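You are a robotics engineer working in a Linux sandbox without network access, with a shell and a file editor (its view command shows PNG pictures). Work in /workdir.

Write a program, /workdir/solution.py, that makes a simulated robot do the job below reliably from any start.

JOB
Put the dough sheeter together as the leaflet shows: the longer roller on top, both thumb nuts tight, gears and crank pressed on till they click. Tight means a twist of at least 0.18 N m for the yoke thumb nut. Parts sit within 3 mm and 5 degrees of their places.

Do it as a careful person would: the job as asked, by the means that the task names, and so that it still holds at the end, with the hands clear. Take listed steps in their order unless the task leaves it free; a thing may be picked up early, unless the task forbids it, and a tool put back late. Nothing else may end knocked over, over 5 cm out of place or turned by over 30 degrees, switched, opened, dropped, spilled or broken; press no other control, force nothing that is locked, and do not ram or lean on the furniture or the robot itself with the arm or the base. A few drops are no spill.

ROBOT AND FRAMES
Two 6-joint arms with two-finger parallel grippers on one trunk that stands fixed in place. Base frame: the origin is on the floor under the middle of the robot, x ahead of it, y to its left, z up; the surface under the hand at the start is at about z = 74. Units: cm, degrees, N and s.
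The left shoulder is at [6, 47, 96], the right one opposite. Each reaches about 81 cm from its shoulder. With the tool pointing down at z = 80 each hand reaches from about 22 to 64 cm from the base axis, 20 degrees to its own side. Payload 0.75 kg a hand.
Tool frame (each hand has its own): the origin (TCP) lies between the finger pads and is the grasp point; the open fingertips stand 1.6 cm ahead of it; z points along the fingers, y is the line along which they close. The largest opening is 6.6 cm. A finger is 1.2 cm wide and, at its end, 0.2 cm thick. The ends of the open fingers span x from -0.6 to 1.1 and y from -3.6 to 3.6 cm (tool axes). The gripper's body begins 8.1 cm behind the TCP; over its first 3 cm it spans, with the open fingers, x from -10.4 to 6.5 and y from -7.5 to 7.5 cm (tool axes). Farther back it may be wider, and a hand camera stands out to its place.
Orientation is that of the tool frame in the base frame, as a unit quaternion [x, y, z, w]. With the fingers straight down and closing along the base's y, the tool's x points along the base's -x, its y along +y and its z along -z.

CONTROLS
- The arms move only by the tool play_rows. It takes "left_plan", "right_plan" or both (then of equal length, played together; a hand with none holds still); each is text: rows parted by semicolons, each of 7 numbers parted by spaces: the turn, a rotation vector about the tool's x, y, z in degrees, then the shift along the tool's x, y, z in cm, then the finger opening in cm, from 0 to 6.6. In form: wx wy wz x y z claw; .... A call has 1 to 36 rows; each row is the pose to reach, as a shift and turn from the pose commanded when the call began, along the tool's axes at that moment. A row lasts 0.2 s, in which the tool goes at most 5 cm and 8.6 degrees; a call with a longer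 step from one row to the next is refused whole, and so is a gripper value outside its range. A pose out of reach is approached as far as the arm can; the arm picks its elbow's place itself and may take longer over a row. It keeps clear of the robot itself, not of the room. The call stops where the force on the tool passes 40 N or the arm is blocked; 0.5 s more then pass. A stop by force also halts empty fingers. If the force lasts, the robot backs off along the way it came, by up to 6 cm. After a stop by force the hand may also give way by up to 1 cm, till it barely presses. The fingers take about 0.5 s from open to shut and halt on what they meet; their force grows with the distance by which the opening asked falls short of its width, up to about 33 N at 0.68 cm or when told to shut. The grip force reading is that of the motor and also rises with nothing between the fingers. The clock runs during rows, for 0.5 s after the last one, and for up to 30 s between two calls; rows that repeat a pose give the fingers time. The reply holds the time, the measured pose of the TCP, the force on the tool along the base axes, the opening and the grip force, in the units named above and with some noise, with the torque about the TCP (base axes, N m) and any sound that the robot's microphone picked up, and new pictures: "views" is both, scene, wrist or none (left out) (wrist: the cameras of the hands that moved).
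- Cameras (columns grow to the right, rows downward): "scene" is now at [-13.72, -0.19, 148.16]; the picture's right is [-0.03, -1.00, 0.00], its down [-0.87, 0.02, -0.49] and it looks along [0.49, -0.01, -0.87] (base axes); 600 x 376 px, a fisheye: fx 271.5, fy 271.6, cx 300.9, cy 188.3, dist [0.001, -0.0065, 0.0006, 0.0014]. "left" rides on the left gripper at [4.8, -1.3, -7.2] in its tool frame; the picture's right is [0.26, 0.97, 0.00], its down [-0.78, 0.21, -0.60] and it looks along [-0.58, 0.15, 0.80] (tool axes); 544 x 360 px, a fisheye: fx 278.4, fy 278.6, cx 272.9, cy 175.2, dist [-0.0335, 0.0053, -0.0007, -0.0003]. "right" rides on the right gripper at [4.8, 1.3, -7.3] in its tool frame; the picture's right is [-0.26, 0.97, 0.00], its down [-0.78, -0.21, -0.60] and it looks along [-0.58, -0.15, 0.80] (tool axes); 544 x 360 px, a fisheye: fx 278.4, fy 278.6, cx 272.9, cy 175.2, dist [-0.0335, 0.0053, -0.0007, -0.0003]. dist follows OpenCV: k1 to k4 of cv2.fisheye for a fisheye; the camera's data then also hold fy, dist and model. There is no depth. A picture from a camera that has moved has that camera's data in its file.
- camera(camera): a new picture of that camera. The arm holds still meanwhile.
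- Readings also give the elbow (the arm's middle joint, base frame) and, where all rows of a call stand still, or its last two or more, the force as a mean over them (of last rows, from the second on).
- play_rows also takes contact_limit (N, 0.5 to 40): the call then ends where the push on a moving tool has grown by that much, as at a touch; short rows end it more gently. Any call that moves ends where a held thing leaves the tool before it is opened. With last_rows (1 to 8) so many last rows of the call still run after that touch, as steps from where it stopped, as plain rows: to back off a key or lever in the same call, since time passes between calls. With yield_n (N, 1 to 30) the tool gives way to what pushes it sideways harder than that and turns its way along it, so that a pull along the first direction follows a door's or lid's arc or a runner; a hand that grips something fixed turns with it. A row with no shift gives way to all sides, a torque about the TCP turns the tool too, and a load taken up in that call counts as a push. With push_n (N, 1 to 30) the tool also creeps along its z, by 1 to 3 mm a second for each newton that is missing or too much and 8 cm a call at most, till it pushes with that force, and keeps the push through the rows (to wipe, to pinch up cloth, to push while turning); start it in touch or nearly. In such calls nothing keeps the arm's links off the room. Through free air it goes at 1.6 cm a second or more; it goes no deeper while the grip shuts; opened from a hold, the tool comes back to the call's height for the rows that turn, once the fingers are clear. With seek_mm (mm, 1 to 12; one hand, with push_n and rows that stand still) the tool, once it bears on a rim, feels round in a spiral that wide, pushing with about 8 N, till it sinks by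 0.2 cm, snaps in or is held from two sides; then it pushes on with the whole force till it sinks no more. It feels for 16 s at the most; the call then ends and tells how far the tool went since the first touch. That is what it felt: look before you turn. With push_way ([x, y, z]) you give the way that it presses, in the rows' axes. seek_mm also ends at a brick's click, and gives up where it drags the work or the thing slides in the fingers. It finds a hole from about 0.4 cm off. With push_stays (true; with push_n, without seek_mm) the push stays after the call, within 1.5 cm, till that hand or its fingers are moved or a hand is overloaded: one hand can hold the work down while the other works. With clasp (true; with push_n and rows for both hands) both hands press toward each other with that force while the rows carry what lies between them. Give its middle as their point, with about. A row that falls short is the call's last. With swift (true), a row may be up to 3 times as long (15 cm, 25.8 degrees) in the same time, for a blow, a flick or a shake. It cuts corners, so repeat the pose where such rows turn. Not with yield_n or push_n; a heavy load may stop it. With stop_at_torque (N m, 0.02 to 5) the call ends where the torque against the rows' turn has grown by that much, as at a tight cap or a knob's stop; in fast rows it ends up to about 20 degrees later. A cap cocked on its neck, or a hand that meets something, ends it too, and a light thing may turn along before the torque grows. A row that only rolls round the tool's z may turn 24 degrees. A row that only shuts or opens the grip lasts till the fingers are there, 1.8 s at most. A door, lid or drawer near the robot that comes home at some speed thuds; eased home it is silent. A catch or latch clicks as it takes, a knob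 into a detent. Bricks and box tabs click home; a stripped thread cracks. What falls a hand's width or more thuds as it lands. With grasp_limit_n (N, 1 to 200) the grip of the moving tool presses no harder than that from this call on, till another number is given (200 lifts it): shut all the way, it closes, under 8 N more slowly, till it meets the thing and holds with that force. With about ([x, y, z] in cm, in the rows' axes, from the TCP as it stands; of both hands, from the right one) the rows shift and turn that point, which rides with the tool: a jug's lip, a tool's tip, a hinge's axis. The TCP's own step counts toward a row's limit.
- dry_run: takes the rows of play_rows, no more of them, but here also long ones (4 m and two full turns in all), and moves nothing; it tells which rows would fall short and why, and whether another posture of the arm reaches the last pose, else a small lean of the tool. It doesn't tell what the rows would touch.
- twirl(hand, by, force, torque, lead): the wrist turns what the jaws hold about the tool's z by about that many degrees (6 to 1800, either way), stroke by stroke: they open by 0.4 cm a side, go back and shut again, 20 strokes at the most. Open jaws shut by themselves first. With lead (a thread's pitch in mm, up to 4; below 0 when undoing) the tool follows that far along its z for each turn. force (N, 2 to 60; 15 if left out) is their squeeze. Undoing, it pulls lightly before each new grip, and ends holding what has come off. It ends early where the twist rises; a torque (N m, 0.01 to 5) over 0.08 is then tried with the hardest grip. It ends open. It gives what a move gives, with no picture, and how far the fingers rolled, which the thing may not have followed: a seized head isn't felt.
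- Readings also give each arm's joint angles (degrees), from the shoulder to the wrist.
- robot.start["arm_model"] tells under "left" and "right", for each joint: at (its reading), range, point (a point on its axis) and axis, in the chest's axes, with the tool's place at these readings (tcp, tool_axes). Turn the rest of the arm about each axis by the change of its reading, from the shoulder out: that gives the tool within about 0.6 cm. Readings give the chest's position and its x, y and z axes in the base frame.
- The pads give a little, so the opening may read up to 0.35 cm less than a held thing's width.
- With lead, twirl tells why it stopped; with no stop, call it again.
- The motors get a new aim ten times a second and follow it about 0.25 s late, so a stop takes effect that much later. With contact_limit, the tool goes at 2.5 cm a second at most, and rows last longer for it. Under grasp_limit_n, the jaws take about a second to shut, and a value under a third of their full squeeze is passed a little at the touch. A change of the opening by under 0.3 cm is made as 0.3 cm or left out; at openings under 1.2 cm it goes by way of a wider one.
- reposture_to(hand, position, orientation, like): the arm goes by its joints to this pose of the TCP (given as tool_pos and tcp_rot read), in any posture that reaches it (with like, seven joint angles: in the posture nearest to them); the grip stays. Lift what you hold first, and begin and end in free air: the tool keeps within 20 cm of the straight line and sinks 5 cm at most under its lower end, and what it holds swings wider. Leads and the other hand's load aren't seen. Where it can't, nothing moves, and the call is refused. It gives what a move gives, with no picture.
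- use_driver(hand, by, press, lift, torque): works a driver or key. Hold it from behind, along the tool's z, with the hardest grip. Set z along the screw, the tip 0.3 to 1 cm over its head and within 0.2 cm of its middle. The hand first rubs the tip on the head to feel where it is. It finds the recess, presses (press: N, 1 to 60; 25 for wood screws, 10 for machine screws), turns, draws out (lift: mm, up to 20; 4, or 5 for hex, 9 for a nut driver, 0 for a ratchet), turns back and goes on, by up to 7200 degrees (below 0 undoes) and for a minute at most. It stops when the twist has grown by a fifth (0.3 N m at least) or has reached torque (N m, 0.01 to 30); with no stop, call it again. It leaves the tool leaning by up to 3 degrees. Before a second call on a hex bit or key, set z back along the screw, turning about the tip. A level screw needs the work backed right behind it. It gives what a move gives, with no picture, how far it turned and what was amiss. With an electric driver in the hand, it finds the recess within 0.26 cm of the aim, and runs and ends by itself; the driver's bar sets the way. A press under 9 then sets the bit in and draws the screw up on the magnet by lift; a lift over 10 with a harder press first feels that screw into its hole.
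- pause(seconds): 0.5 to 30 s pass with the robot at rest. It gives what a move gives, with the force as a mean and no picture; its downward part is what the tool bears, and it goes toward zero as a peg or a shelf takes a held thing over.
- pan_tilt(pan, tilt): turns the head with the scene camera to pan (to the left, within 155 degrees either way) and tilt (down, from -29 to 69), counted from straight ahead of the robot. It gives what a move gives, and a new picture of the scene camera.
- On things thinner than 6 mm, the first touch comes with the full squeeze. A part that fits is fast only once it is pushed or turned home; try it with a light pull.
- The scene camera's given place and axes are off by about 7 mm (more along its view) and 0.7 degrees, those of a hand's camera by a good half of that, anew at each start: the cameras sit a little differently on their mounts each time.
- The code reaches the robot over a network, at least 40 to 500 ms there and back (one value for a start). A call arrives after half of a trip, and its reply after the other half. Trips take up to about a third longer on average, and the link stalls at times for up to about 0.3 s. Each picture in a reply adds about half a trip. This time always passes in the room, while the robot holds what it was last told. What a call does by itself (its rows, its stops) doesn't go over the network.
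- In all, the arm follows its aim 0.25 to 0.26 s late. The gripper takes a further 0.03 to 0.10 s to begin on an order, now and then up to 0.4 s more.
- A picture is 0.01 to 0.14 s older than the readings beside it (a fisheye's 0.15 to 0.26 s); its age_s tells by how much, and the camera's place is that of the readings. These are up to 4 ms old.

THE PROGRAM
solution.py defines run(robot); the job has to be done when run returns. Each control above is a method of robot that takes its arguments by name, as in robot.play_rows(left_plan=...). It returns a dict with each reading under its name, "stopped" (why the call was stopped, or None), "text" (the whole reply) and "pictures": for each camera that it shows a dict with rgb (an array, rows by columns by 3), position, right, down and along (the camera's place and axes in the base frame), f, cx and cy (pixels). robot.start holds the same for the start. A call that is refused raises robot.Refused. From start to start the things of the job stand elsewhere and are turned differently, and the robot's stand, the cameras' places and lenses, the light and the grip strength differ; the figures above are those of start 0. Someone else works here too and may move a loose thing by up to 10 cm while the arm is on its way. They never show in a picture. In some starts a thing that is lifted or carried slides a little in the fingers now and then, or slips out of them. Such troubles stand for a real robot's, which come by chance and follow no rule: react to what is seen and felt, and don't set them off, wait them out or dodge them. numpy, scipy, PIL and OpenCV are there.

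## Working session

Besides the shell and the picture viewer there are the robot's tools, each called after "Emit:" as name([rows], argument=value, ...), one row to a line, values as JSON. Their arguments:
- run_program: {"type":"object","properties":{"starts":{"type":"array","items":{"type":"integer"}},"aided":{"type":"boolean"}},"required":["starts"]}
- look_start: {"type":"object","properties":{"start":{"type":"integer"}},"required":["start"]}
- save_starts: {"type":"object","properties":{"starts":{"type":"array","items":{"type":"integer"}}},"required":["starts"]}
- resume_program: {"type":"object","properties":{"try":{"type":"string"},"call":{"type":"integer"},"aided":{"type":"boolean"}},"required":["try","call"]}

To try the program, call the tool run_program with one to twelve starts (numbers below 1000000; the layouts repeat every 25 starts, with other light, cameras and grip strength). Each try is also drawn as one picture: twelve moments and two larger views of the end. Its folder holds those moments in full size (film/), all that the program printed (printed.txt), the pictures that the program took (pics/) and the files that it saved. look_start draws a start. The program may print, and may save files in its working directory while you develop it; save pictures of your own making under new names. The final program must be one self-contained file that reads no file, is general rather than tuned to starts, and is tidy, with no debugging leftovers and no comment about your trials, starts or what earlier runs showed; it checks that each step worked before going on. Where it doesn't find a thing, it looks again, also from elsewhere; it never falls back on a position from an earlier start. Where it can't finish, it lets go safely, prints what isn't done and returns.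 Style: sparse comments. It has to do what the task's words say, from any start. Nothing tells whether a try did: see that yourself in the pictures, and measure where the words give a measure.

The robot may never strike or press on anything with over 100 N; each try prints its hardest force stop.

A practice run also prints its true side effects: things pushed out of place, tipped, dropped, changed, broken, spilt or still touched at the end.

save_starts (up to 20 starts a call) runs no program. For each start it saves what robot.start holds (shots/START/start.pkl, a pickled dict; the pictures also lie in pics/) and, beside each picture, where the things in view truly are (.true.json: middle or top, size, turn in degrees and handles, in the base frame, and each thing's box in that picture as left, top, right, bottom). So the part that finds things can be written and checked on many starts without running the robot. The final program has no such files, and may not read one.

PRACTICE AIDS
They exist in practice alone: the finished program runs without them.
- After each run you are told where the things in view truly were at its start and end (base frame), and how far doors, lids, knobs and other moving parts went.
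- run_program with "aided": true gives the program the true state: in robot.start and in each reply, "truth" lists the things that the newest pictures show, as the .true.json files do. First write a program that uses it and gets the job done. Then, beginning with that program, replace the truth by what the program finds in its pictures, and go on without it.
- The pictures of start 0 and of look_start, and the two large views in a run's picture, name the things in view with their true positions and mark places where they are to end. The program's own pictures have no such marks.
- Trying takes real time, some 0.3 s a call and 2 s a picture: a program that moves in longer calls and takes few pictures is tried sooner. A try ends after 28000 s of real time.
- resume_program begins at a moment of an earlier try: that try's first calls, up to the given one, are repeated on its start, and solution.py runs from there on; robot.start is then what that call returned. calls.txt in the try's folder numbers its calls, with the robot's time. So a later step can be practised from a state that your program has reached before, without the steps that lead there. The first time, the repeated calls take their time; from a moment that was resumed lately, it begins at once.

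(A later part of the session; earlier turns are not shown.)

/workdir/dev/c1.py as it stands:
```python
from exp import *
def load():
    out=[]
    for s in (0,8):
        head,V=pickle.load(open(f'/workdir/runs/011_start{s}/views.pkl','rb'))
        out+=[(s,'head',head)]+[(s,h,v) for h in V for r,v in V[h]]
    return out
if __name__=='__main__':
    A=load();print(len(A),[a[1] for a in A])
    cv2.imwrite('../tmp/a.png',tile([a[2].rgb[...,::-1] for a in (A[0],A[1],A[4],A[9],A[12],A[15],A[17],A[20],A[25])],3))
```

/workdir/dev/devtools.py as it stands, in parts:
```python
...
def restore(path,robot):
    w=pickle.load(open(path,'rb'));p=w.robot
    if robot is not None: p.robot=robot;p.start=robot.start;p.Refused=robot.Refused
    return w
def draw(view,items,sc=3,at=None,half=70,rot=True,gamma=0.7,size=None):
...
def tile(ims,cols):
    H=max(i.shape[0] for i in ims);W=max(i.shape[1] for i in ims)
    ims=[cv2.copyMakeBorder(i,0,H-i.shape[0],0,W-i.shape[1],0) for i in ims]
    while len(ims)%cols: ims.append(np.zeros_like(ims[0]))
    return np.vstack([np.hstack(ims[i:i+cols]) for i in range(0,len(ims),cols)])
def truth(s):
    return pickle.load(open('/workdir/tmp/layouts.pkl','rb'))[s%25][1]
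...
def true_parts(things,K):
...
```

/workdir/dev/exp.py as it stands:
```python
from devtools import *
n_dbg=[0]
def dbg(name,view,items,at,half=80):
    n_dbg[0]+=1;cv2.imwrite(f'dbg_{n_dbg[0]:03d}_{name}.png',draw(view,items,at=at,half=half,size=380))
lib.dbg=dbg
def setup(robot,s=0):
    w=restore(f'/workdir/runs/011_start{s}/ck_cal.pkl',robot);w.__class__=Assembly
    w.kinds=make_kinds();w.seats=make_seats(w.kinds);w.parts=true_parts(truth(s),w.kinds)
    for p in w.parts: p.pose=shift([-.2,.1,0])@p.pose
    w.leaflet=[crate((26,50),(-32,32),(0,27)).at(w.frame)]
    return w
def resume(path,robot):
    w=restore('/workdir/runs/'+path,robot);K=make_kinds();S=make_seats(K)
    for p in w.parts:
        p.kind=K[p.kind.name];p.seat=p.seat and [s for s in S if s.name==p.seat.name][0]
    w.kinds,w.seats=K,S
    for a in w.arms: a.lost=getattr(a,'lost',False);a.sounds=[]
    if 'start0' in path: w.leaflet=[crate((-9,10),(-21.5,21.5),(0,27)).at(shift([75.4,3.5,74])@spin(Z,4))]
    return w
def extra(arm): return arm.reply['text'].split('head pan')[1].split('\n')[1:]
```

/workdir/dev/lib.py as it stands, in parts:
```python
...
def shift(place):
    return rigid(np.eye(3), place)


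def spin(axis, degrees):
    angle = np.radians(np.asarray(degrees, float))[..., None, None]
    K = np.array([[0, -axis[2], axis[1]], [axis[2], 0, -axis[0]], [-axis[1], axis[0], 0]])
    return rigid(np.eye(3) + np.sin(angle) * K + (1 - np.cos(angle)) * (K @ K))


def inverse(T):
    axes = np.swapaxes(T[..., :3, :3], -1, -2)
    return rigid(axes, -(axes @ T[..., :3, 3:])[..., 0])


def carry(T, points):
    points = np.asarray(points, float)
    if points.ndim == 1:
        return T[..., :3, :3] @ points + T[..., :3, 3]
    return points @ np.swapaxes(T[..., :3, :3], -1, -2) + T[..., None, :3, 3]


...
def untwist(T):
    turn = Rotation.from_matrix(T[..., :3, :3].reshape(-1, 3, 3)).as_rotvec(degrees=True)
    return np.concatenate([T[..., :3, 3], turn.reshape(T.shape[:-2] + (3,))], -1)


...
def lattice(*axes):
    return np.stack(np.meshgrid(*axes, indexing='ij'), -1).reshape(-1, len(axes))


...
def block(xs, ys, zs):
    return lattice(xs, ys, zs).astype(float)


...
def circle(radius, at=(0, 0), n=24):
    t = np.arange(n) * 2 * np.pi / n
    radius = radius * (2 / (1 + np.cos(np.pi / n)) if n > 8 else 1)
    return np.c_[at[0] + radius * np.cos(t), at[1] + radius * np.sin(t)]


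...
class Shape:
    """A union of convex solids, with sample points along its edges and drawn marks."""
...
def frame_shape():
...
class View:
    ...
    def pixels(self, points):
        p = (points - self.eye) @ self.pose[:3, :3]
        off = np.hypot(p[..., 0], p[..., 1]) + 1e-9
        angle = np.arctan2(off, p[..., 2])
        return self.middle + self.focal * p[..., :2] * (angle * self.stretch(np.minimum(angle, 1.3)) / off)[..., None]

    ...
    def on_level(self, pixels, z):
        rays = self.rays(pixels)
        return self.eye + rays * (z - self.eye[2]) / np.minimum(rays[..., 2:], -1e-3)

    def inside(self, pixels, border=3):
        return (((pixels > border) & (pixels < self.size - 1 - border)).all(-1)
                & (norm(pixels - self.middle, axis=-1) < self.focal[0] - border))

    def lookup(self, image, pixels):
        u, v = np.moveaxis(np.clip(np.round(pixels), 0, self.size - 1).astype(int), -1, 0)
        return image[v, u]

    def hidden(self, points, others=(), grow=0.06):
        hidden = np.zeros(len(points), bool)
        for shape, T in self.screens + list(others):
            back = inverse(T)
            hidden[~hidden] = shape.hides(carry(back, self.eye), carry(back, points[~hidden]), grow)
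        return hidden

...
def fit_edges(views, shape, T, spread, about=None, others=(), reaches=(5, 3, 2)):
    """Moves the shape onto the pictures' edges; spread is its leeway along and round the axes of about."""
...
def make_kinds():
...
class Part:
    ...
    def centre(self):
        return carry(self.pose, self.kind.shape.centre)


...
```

View /workdir/tmp/a.png

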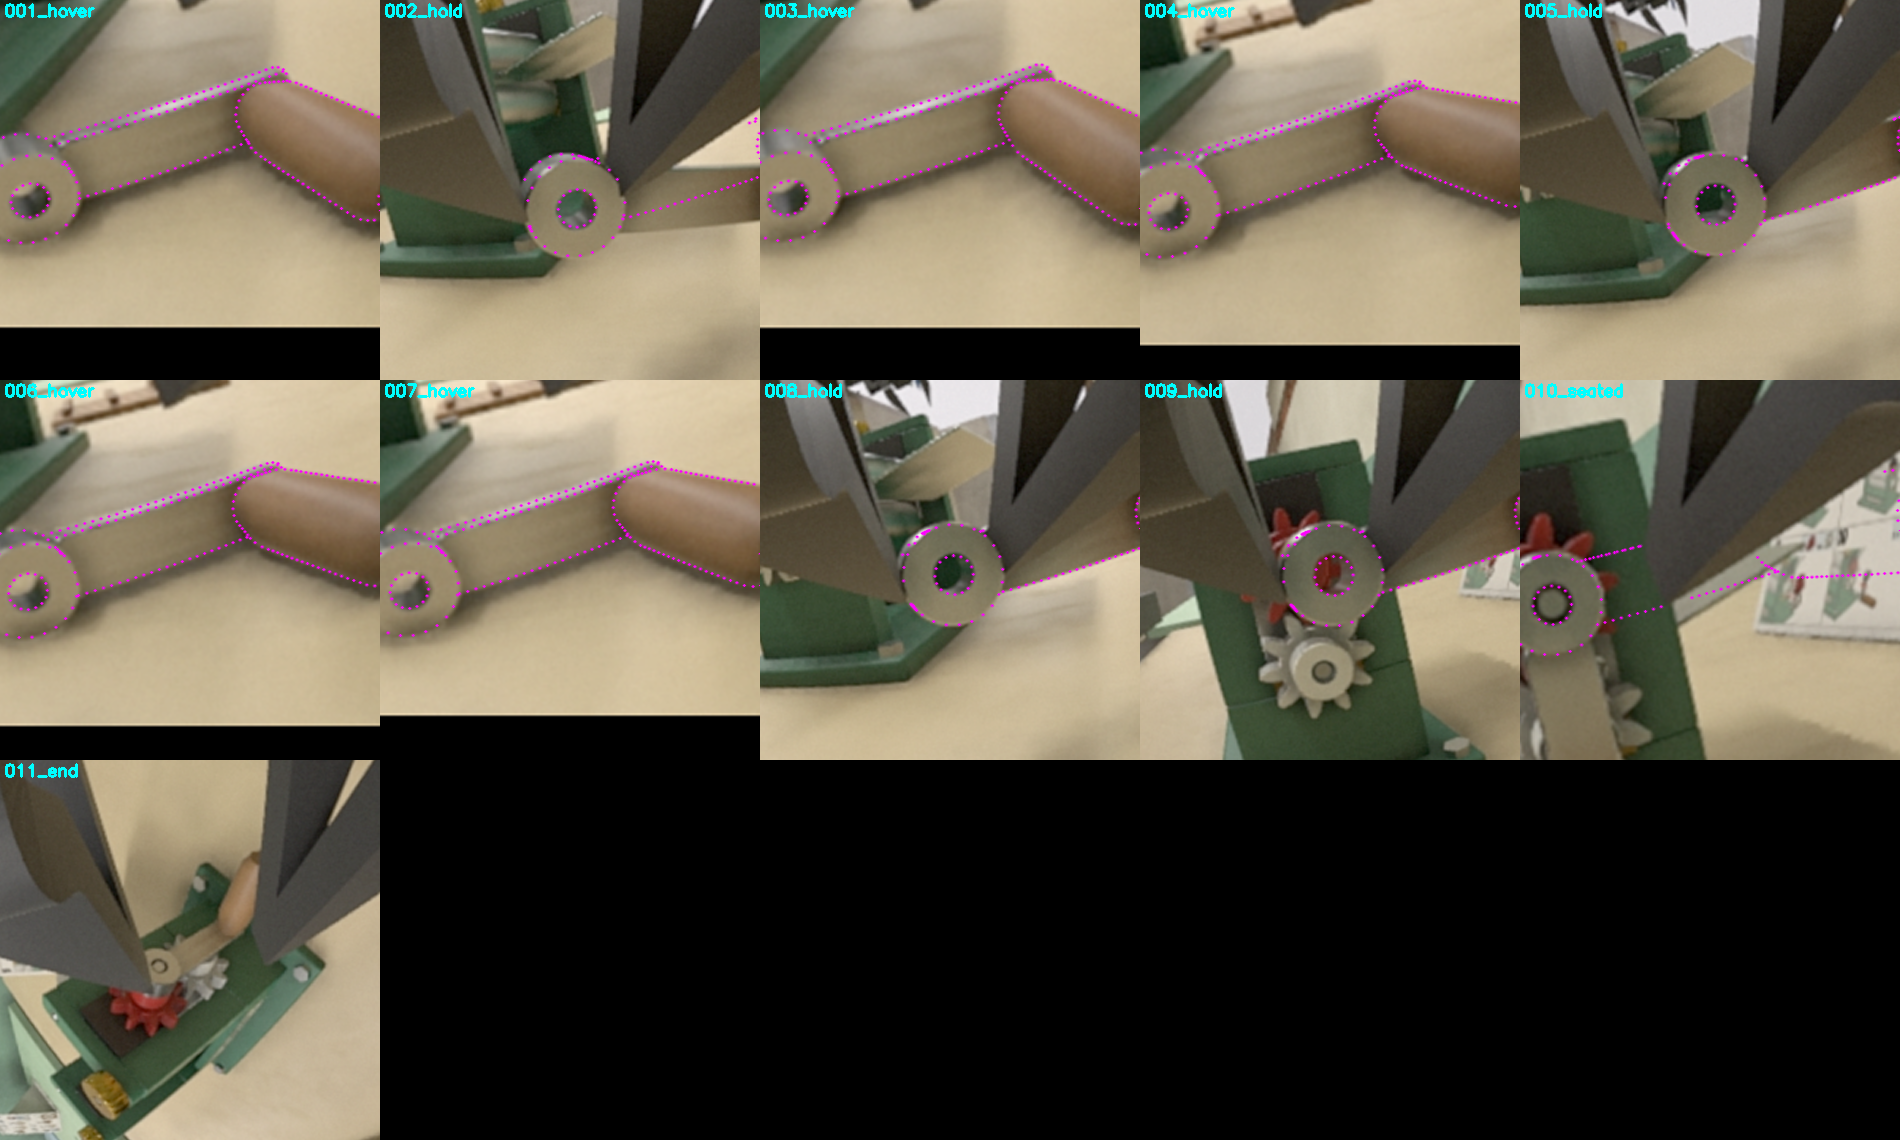

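View /workdir/runs/028_start0/film.png

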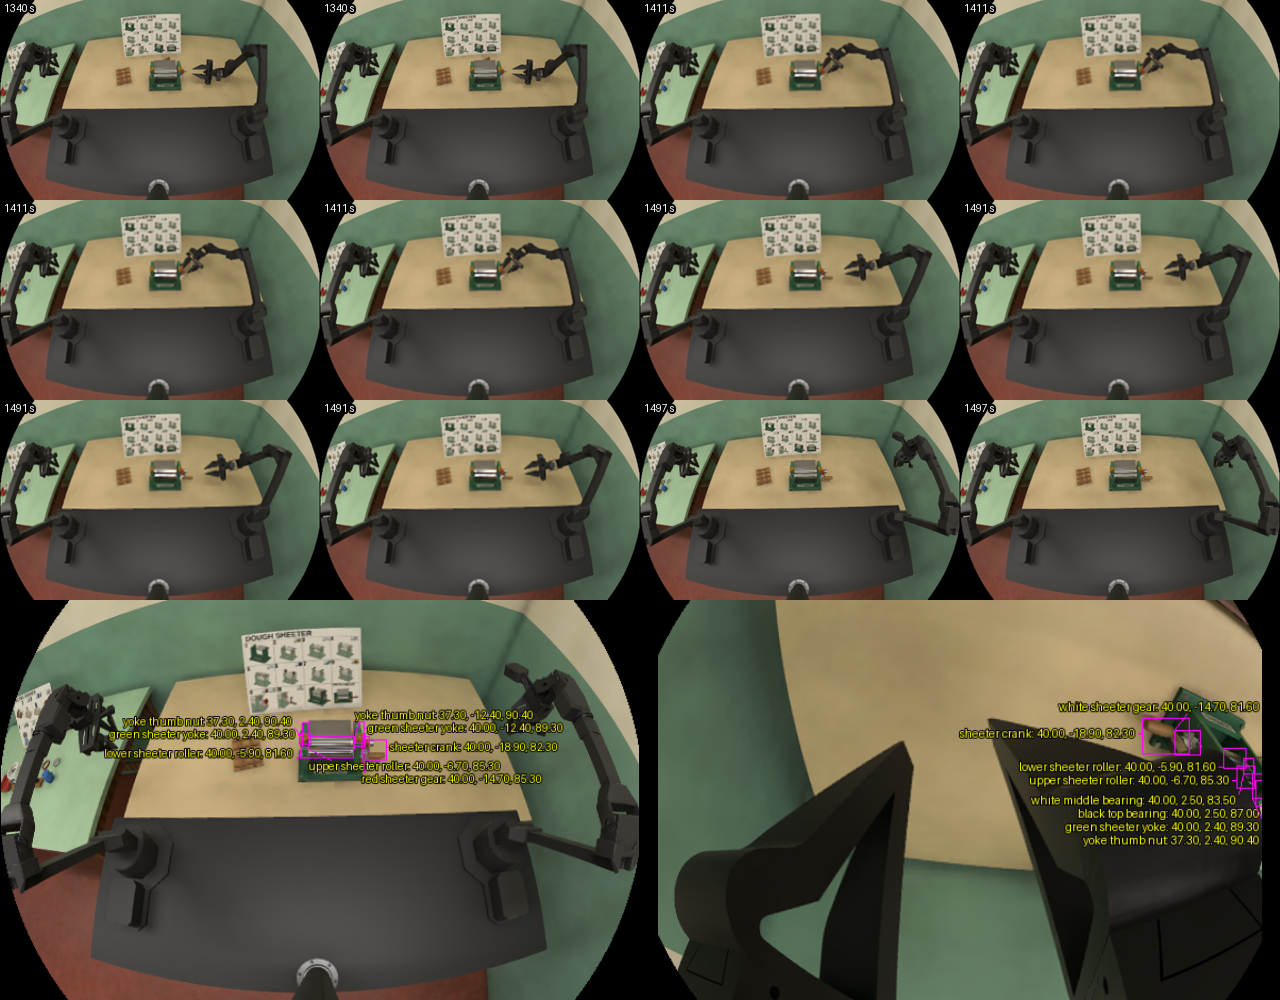

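```bash
cd /workdir
cd dev; cat > c2.py <<'E'
from c1 import *
K=make_kinds();LY=pickle.load(open('/workdir/tmp/layouts.pkl','rb'));FS=frame_shape()
def sil(v,solids,T):
    m=np.zeros(v.rgb.shape[:2],np.uint8)
    for s in solids: cv2.fillConvexPoly(m,cv2.convexHull((v.pixels(carry(T,s))*8).astype(np.int32)),1,8,3)
    return m
D={}
for s,h,v in load():
    if h=='head': continue
    F=restore(f'/workdir/runs/011_start{s}/ck_cal.pkl',None).frame;P=true_parts(truth(s),K);off=shift(F[:3,3]-LY[s][0][:3,3])
    px=lattice(np.arange(0,544,3),np.arange(0,360,3));pt=v.on_level(px,74)
    ok=v.inside(px,6)&(pt[:,0]>20)&(pt[:,0]<64)&(np.abs(pt[:,1])<55)&~v.hidden(pt,[(FS,F)],.4)
    m=sum(sil(v,p.kind.shape.solids,off@p.pose) for p in P if norm(v.pixels(p.centre)-v.middle)<300)
    ok&=~v.lookup(cv2.dilate(m,np.ones((7,7))),px).astype(bool)
    L=np.log(cv2.GaussianBlur(v.rgb,(0,0),.8).astype(np.float32)+8)
    ref=np.median(v.lookup(L,px[ok]),0);f=L-ref;f=np.stack([f[...,0]-f[...,1],f[...,2]-f[...,1],f[...,1]],-1)
    D.setdefault('table',[]).append(v.lookup(f,px[ok])[::5]);print(s,h,np.exp(ref).round(),end=';')
    for p in P:
        if not v.inside(v.pixels(p.centre),15) or norm(p.centre-v.eye)>50: continue
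        sol=p.kind.shape.solids[2:] if p.kind.name=='crank' else p.kind.shape.solids
        m=cv2.erode(sil(v,sol,off@p.pose),np.ones((5,5)))
        if p.kind.name=='roller rest': m&=1-cv2.dilate(sum(sil(v,q.kind.shape.solids,off@q.pose) for q in P if q.kind.colour=='steel'),np.ones((7,7))).clip(0,1)
        u=np.argwhere(m)[:,::-1]
        if not len(u): continue
        pt=v.on_level(u,p.centre[2]);u=u[~v.hidden(pt,[(FS,F)],.5)&v.inside(u,6)]
        D.setdefault(p.kind.name if p.kind.colour=='wood' else p.kind.colour,[]).append(v.lookup(f,u))
print()
D={k:np.vstack(x) for k,x in D.items()}
im=np.zeros((800,1600,3),np.uint8);C=dict(table=(120,160,190),brass=(0,220,255),white=(255,255,255),black=(255,0,0),green=(0,200,0),red=(0,0,255),crank=(255,0,255),steel=(255,255,0));C['roller rest']=(0,100,200)
for k,x in D.items():
    print(k,len(x),np.percentile(x,[2,16,50,84,98],axis=0).T.ravel())
    for a in x[np.random.default_rng(0).permutation(len(x))[:2500]]:
        cv2.circle(im,(int(330+a[0]*300),int(250-a[1]*400)),1,C[k],-1);cv2.circle(im,(int(1450+a[2]*280),int(250-a[1]*400)),1,C[k],-1)
cv2.imwrite('../tmp/a.png',im)
E
python c2.py; python - <<'E'
import pickle
LY=pickle.load(open('/workdir/tmp/layouts.pkl','rb'))
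for s in LY:
    F,t=LY[s]
    for x in t:
        if 'leaflet' in x['name']: print(s,F[:2,3].round(1),x['centre'],x['size'],x['yaw'],end=' | ')
    print(s,[(x['yaw']) for x in t if 'lower' in x['name']],end=';')
E
```

```text
0 left [174. 155. 115.];0 left [184. 163. 120.];0 left [188. 167. 123.];0 left [180. 160. 118.];0 left [199. 176. 131.];0 left [179. 159. 117.];0 left [185. 165. 122.];0 right [207. 182. 138.];0 right [183. 161. 119.];0 right [191. 168. 124.];0 right [191. 168. 124.];0 right [183. 160. 119.];0 right [200. 175. 130.];0 right [182. 160. 122.];8 left [194. 177. 137.];8 left [187. 171. 131.];8 left [177. 163. 124.];8 left [205. 189. 152.];8 left [175. 161. 124.];8 left [194. 178. 137.];8 left [203. 186. 144.];8 right [176. 161. 126.];8 right [159. 146. 111.];8 right [163. 150. 115.];8 right [167. 153. 117.];8 right [186. 170. 130.];8 right [152. 140. 109.];8 right [162. 148. 112.];
table 21253 [-0.04 -0.01  0.    0.01  0.03 -0.06 -0.02  0.    0.03  0.09 -0.73 -0.15  0.    0.06  0.16]
brass 9162 [-0.01  0.04  0.16  0.23  0.28 -1.32 -1.02 -0.7  -0.13  0.03 -1.01 -0.82 -0.49 -0.17  0.04]
white 8804 [-0.11 -0.1  -0.07 -0.02  0.02 -0.04  0.04  0.15  0.21  0.23 -0.85 -0.46 -0.18  0.13  0.28]
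black 5082 [-0.12 -0.09 -0.02  0.02  0.06 -0.09 -0.02  0.05  0.22  0.29 -2.09 -1.64 -1.28 -0.69 -0.07]
steel 28559 [-0.12 -0.11 -0.04  0.09  0.19 -0.14 -0.03  0.12  0.28  0.3  -0.98 -0.71 -0.31  0.13  0.41]
green 911 [-0.77 -0.66 -0.59 -0.25 -0.06 -0.11 -0.06 -0.04 -0.02  0.01 -0.96 -0.66 -0.47 -0.36 -0.1 ]
red 913 [ 0.13  0.74  0.97  1.1   1.45 -0.06  0.01  0.07  0.13  0.16 -2.12 -1.58 -1.33 -0.96 -0.14]
crank 1510 [-0.05  0.02  0.16  0.2   0.23 -0.3  -0.2  -0.12 -0.01  0.12 -1.49 -1.11 -0.66 -0.39 -0.08]
roller rest 5789 [-0.    0.04  0.16  0.19  0.22 -0.2  -0.16 -0.11 -0.02  0.02 -0.96 -0.78 -0.56 -0.3  -0.04]
0 [13.0];1 [-28.0];2 [-16.0];3 [-10.0];4 [-34.0];5 [12.0];6 [8.0];7 [11.0];8 [2.0];9 [0.0];10 [-9.0];11 [7.0];12 [-13.0];13 [4.0];14 [6.0];15 [8.0];16 [-14.0];17 [-2.0];18 [-1.0];19 [-2.0];20 [-10.0];21 [ 40.2 -19.4] [77.3, -14.3, 87.3] [42.0, 19.3, 26.5] -102.0 | 21 [14.0];22 [-33.0];23 [11.0];24 [38.5  9.3] [74.3, 2.2, 87.3] [42.0, 19.3, 26.5] -99.0 | 24 [20.0];
```

View /workdir/tmp/a.png

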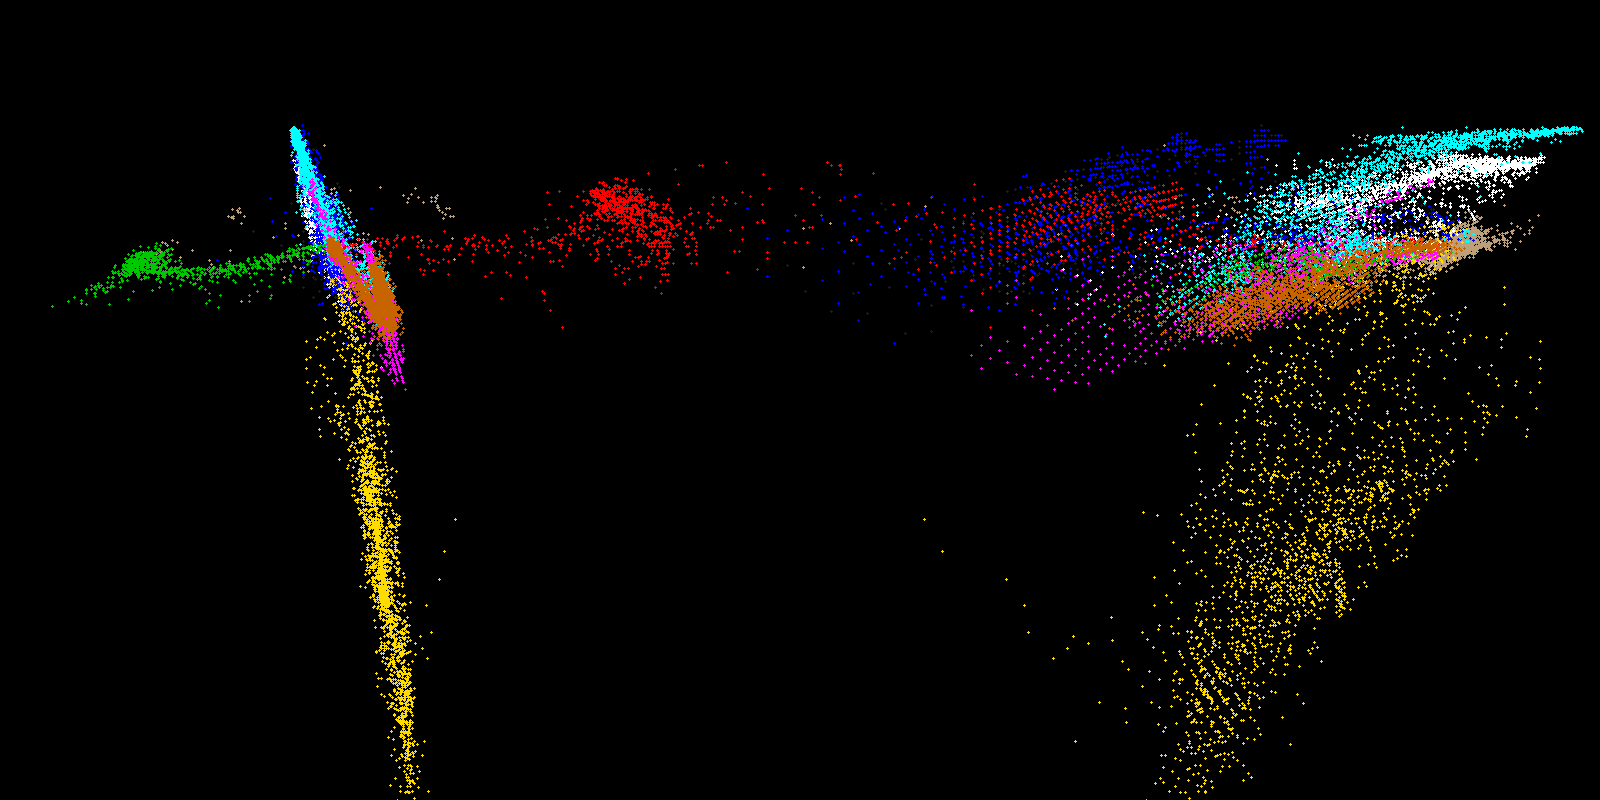

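```bash
cd /workdir/dev; cat > l1.py <<'E'
from c1 import *
A=[v for s,h,v in load() if s==0];F=restore('/workdir/runs/011_start0/ck_cal.pkl',None).frame;FS=frame_shape()
C=shift([75.2,3.6,74])@spin(Z,4)
best=[]
for L in (29.7,31,32.5):
  sh=Shape([block((0,.1),(-21,21),(0,L))],step=1);lean=np.degrees(np.arccos(26.5/L))
  T=C@shift([-9.6,0,0])@spin(Y,lean)
  fit=fit_edges(A[1:],sh,T,[2,2,.5,1,5,3],T,[(FS,F)],(14,10,7,5,3,2));print(L,lean,untwist(inverse(C)@fit.pose),fit.quality,carry(inverse(C)@fit.pose,[0,0,L]))
  best.append((fit.quality,L,sh,fit.pose))
q,L,sh,T=max(best)
cv2.imwrite('../tmp/a.png',tile([draw(v,[(sh,T,(255,0,255),[(FS,F)])],sc=1.1,rot=False) for v in (A[0],A[1],A[4],A[9],A[10],A[13])],3))
E
python l1.py
```

```text
29.7 26.841895429730116 [-9.57 -0.13  0.56 -0.11 28.96 -0.03] 0.743204232112458 [ 4.81 -0.08 26.55]
31 31.258079308695887 [-9.39 -0.58  0.41  0.19 31.47  0.18] 0.7224074103745531 [ 6.79 -0.65 26.85]
32.5 35.3745904471553 [-9.43 -0.88  0.42  0.38 34.3   1.01] 0.6711614203568557 [ 8.89 -0.91 27.26]
```

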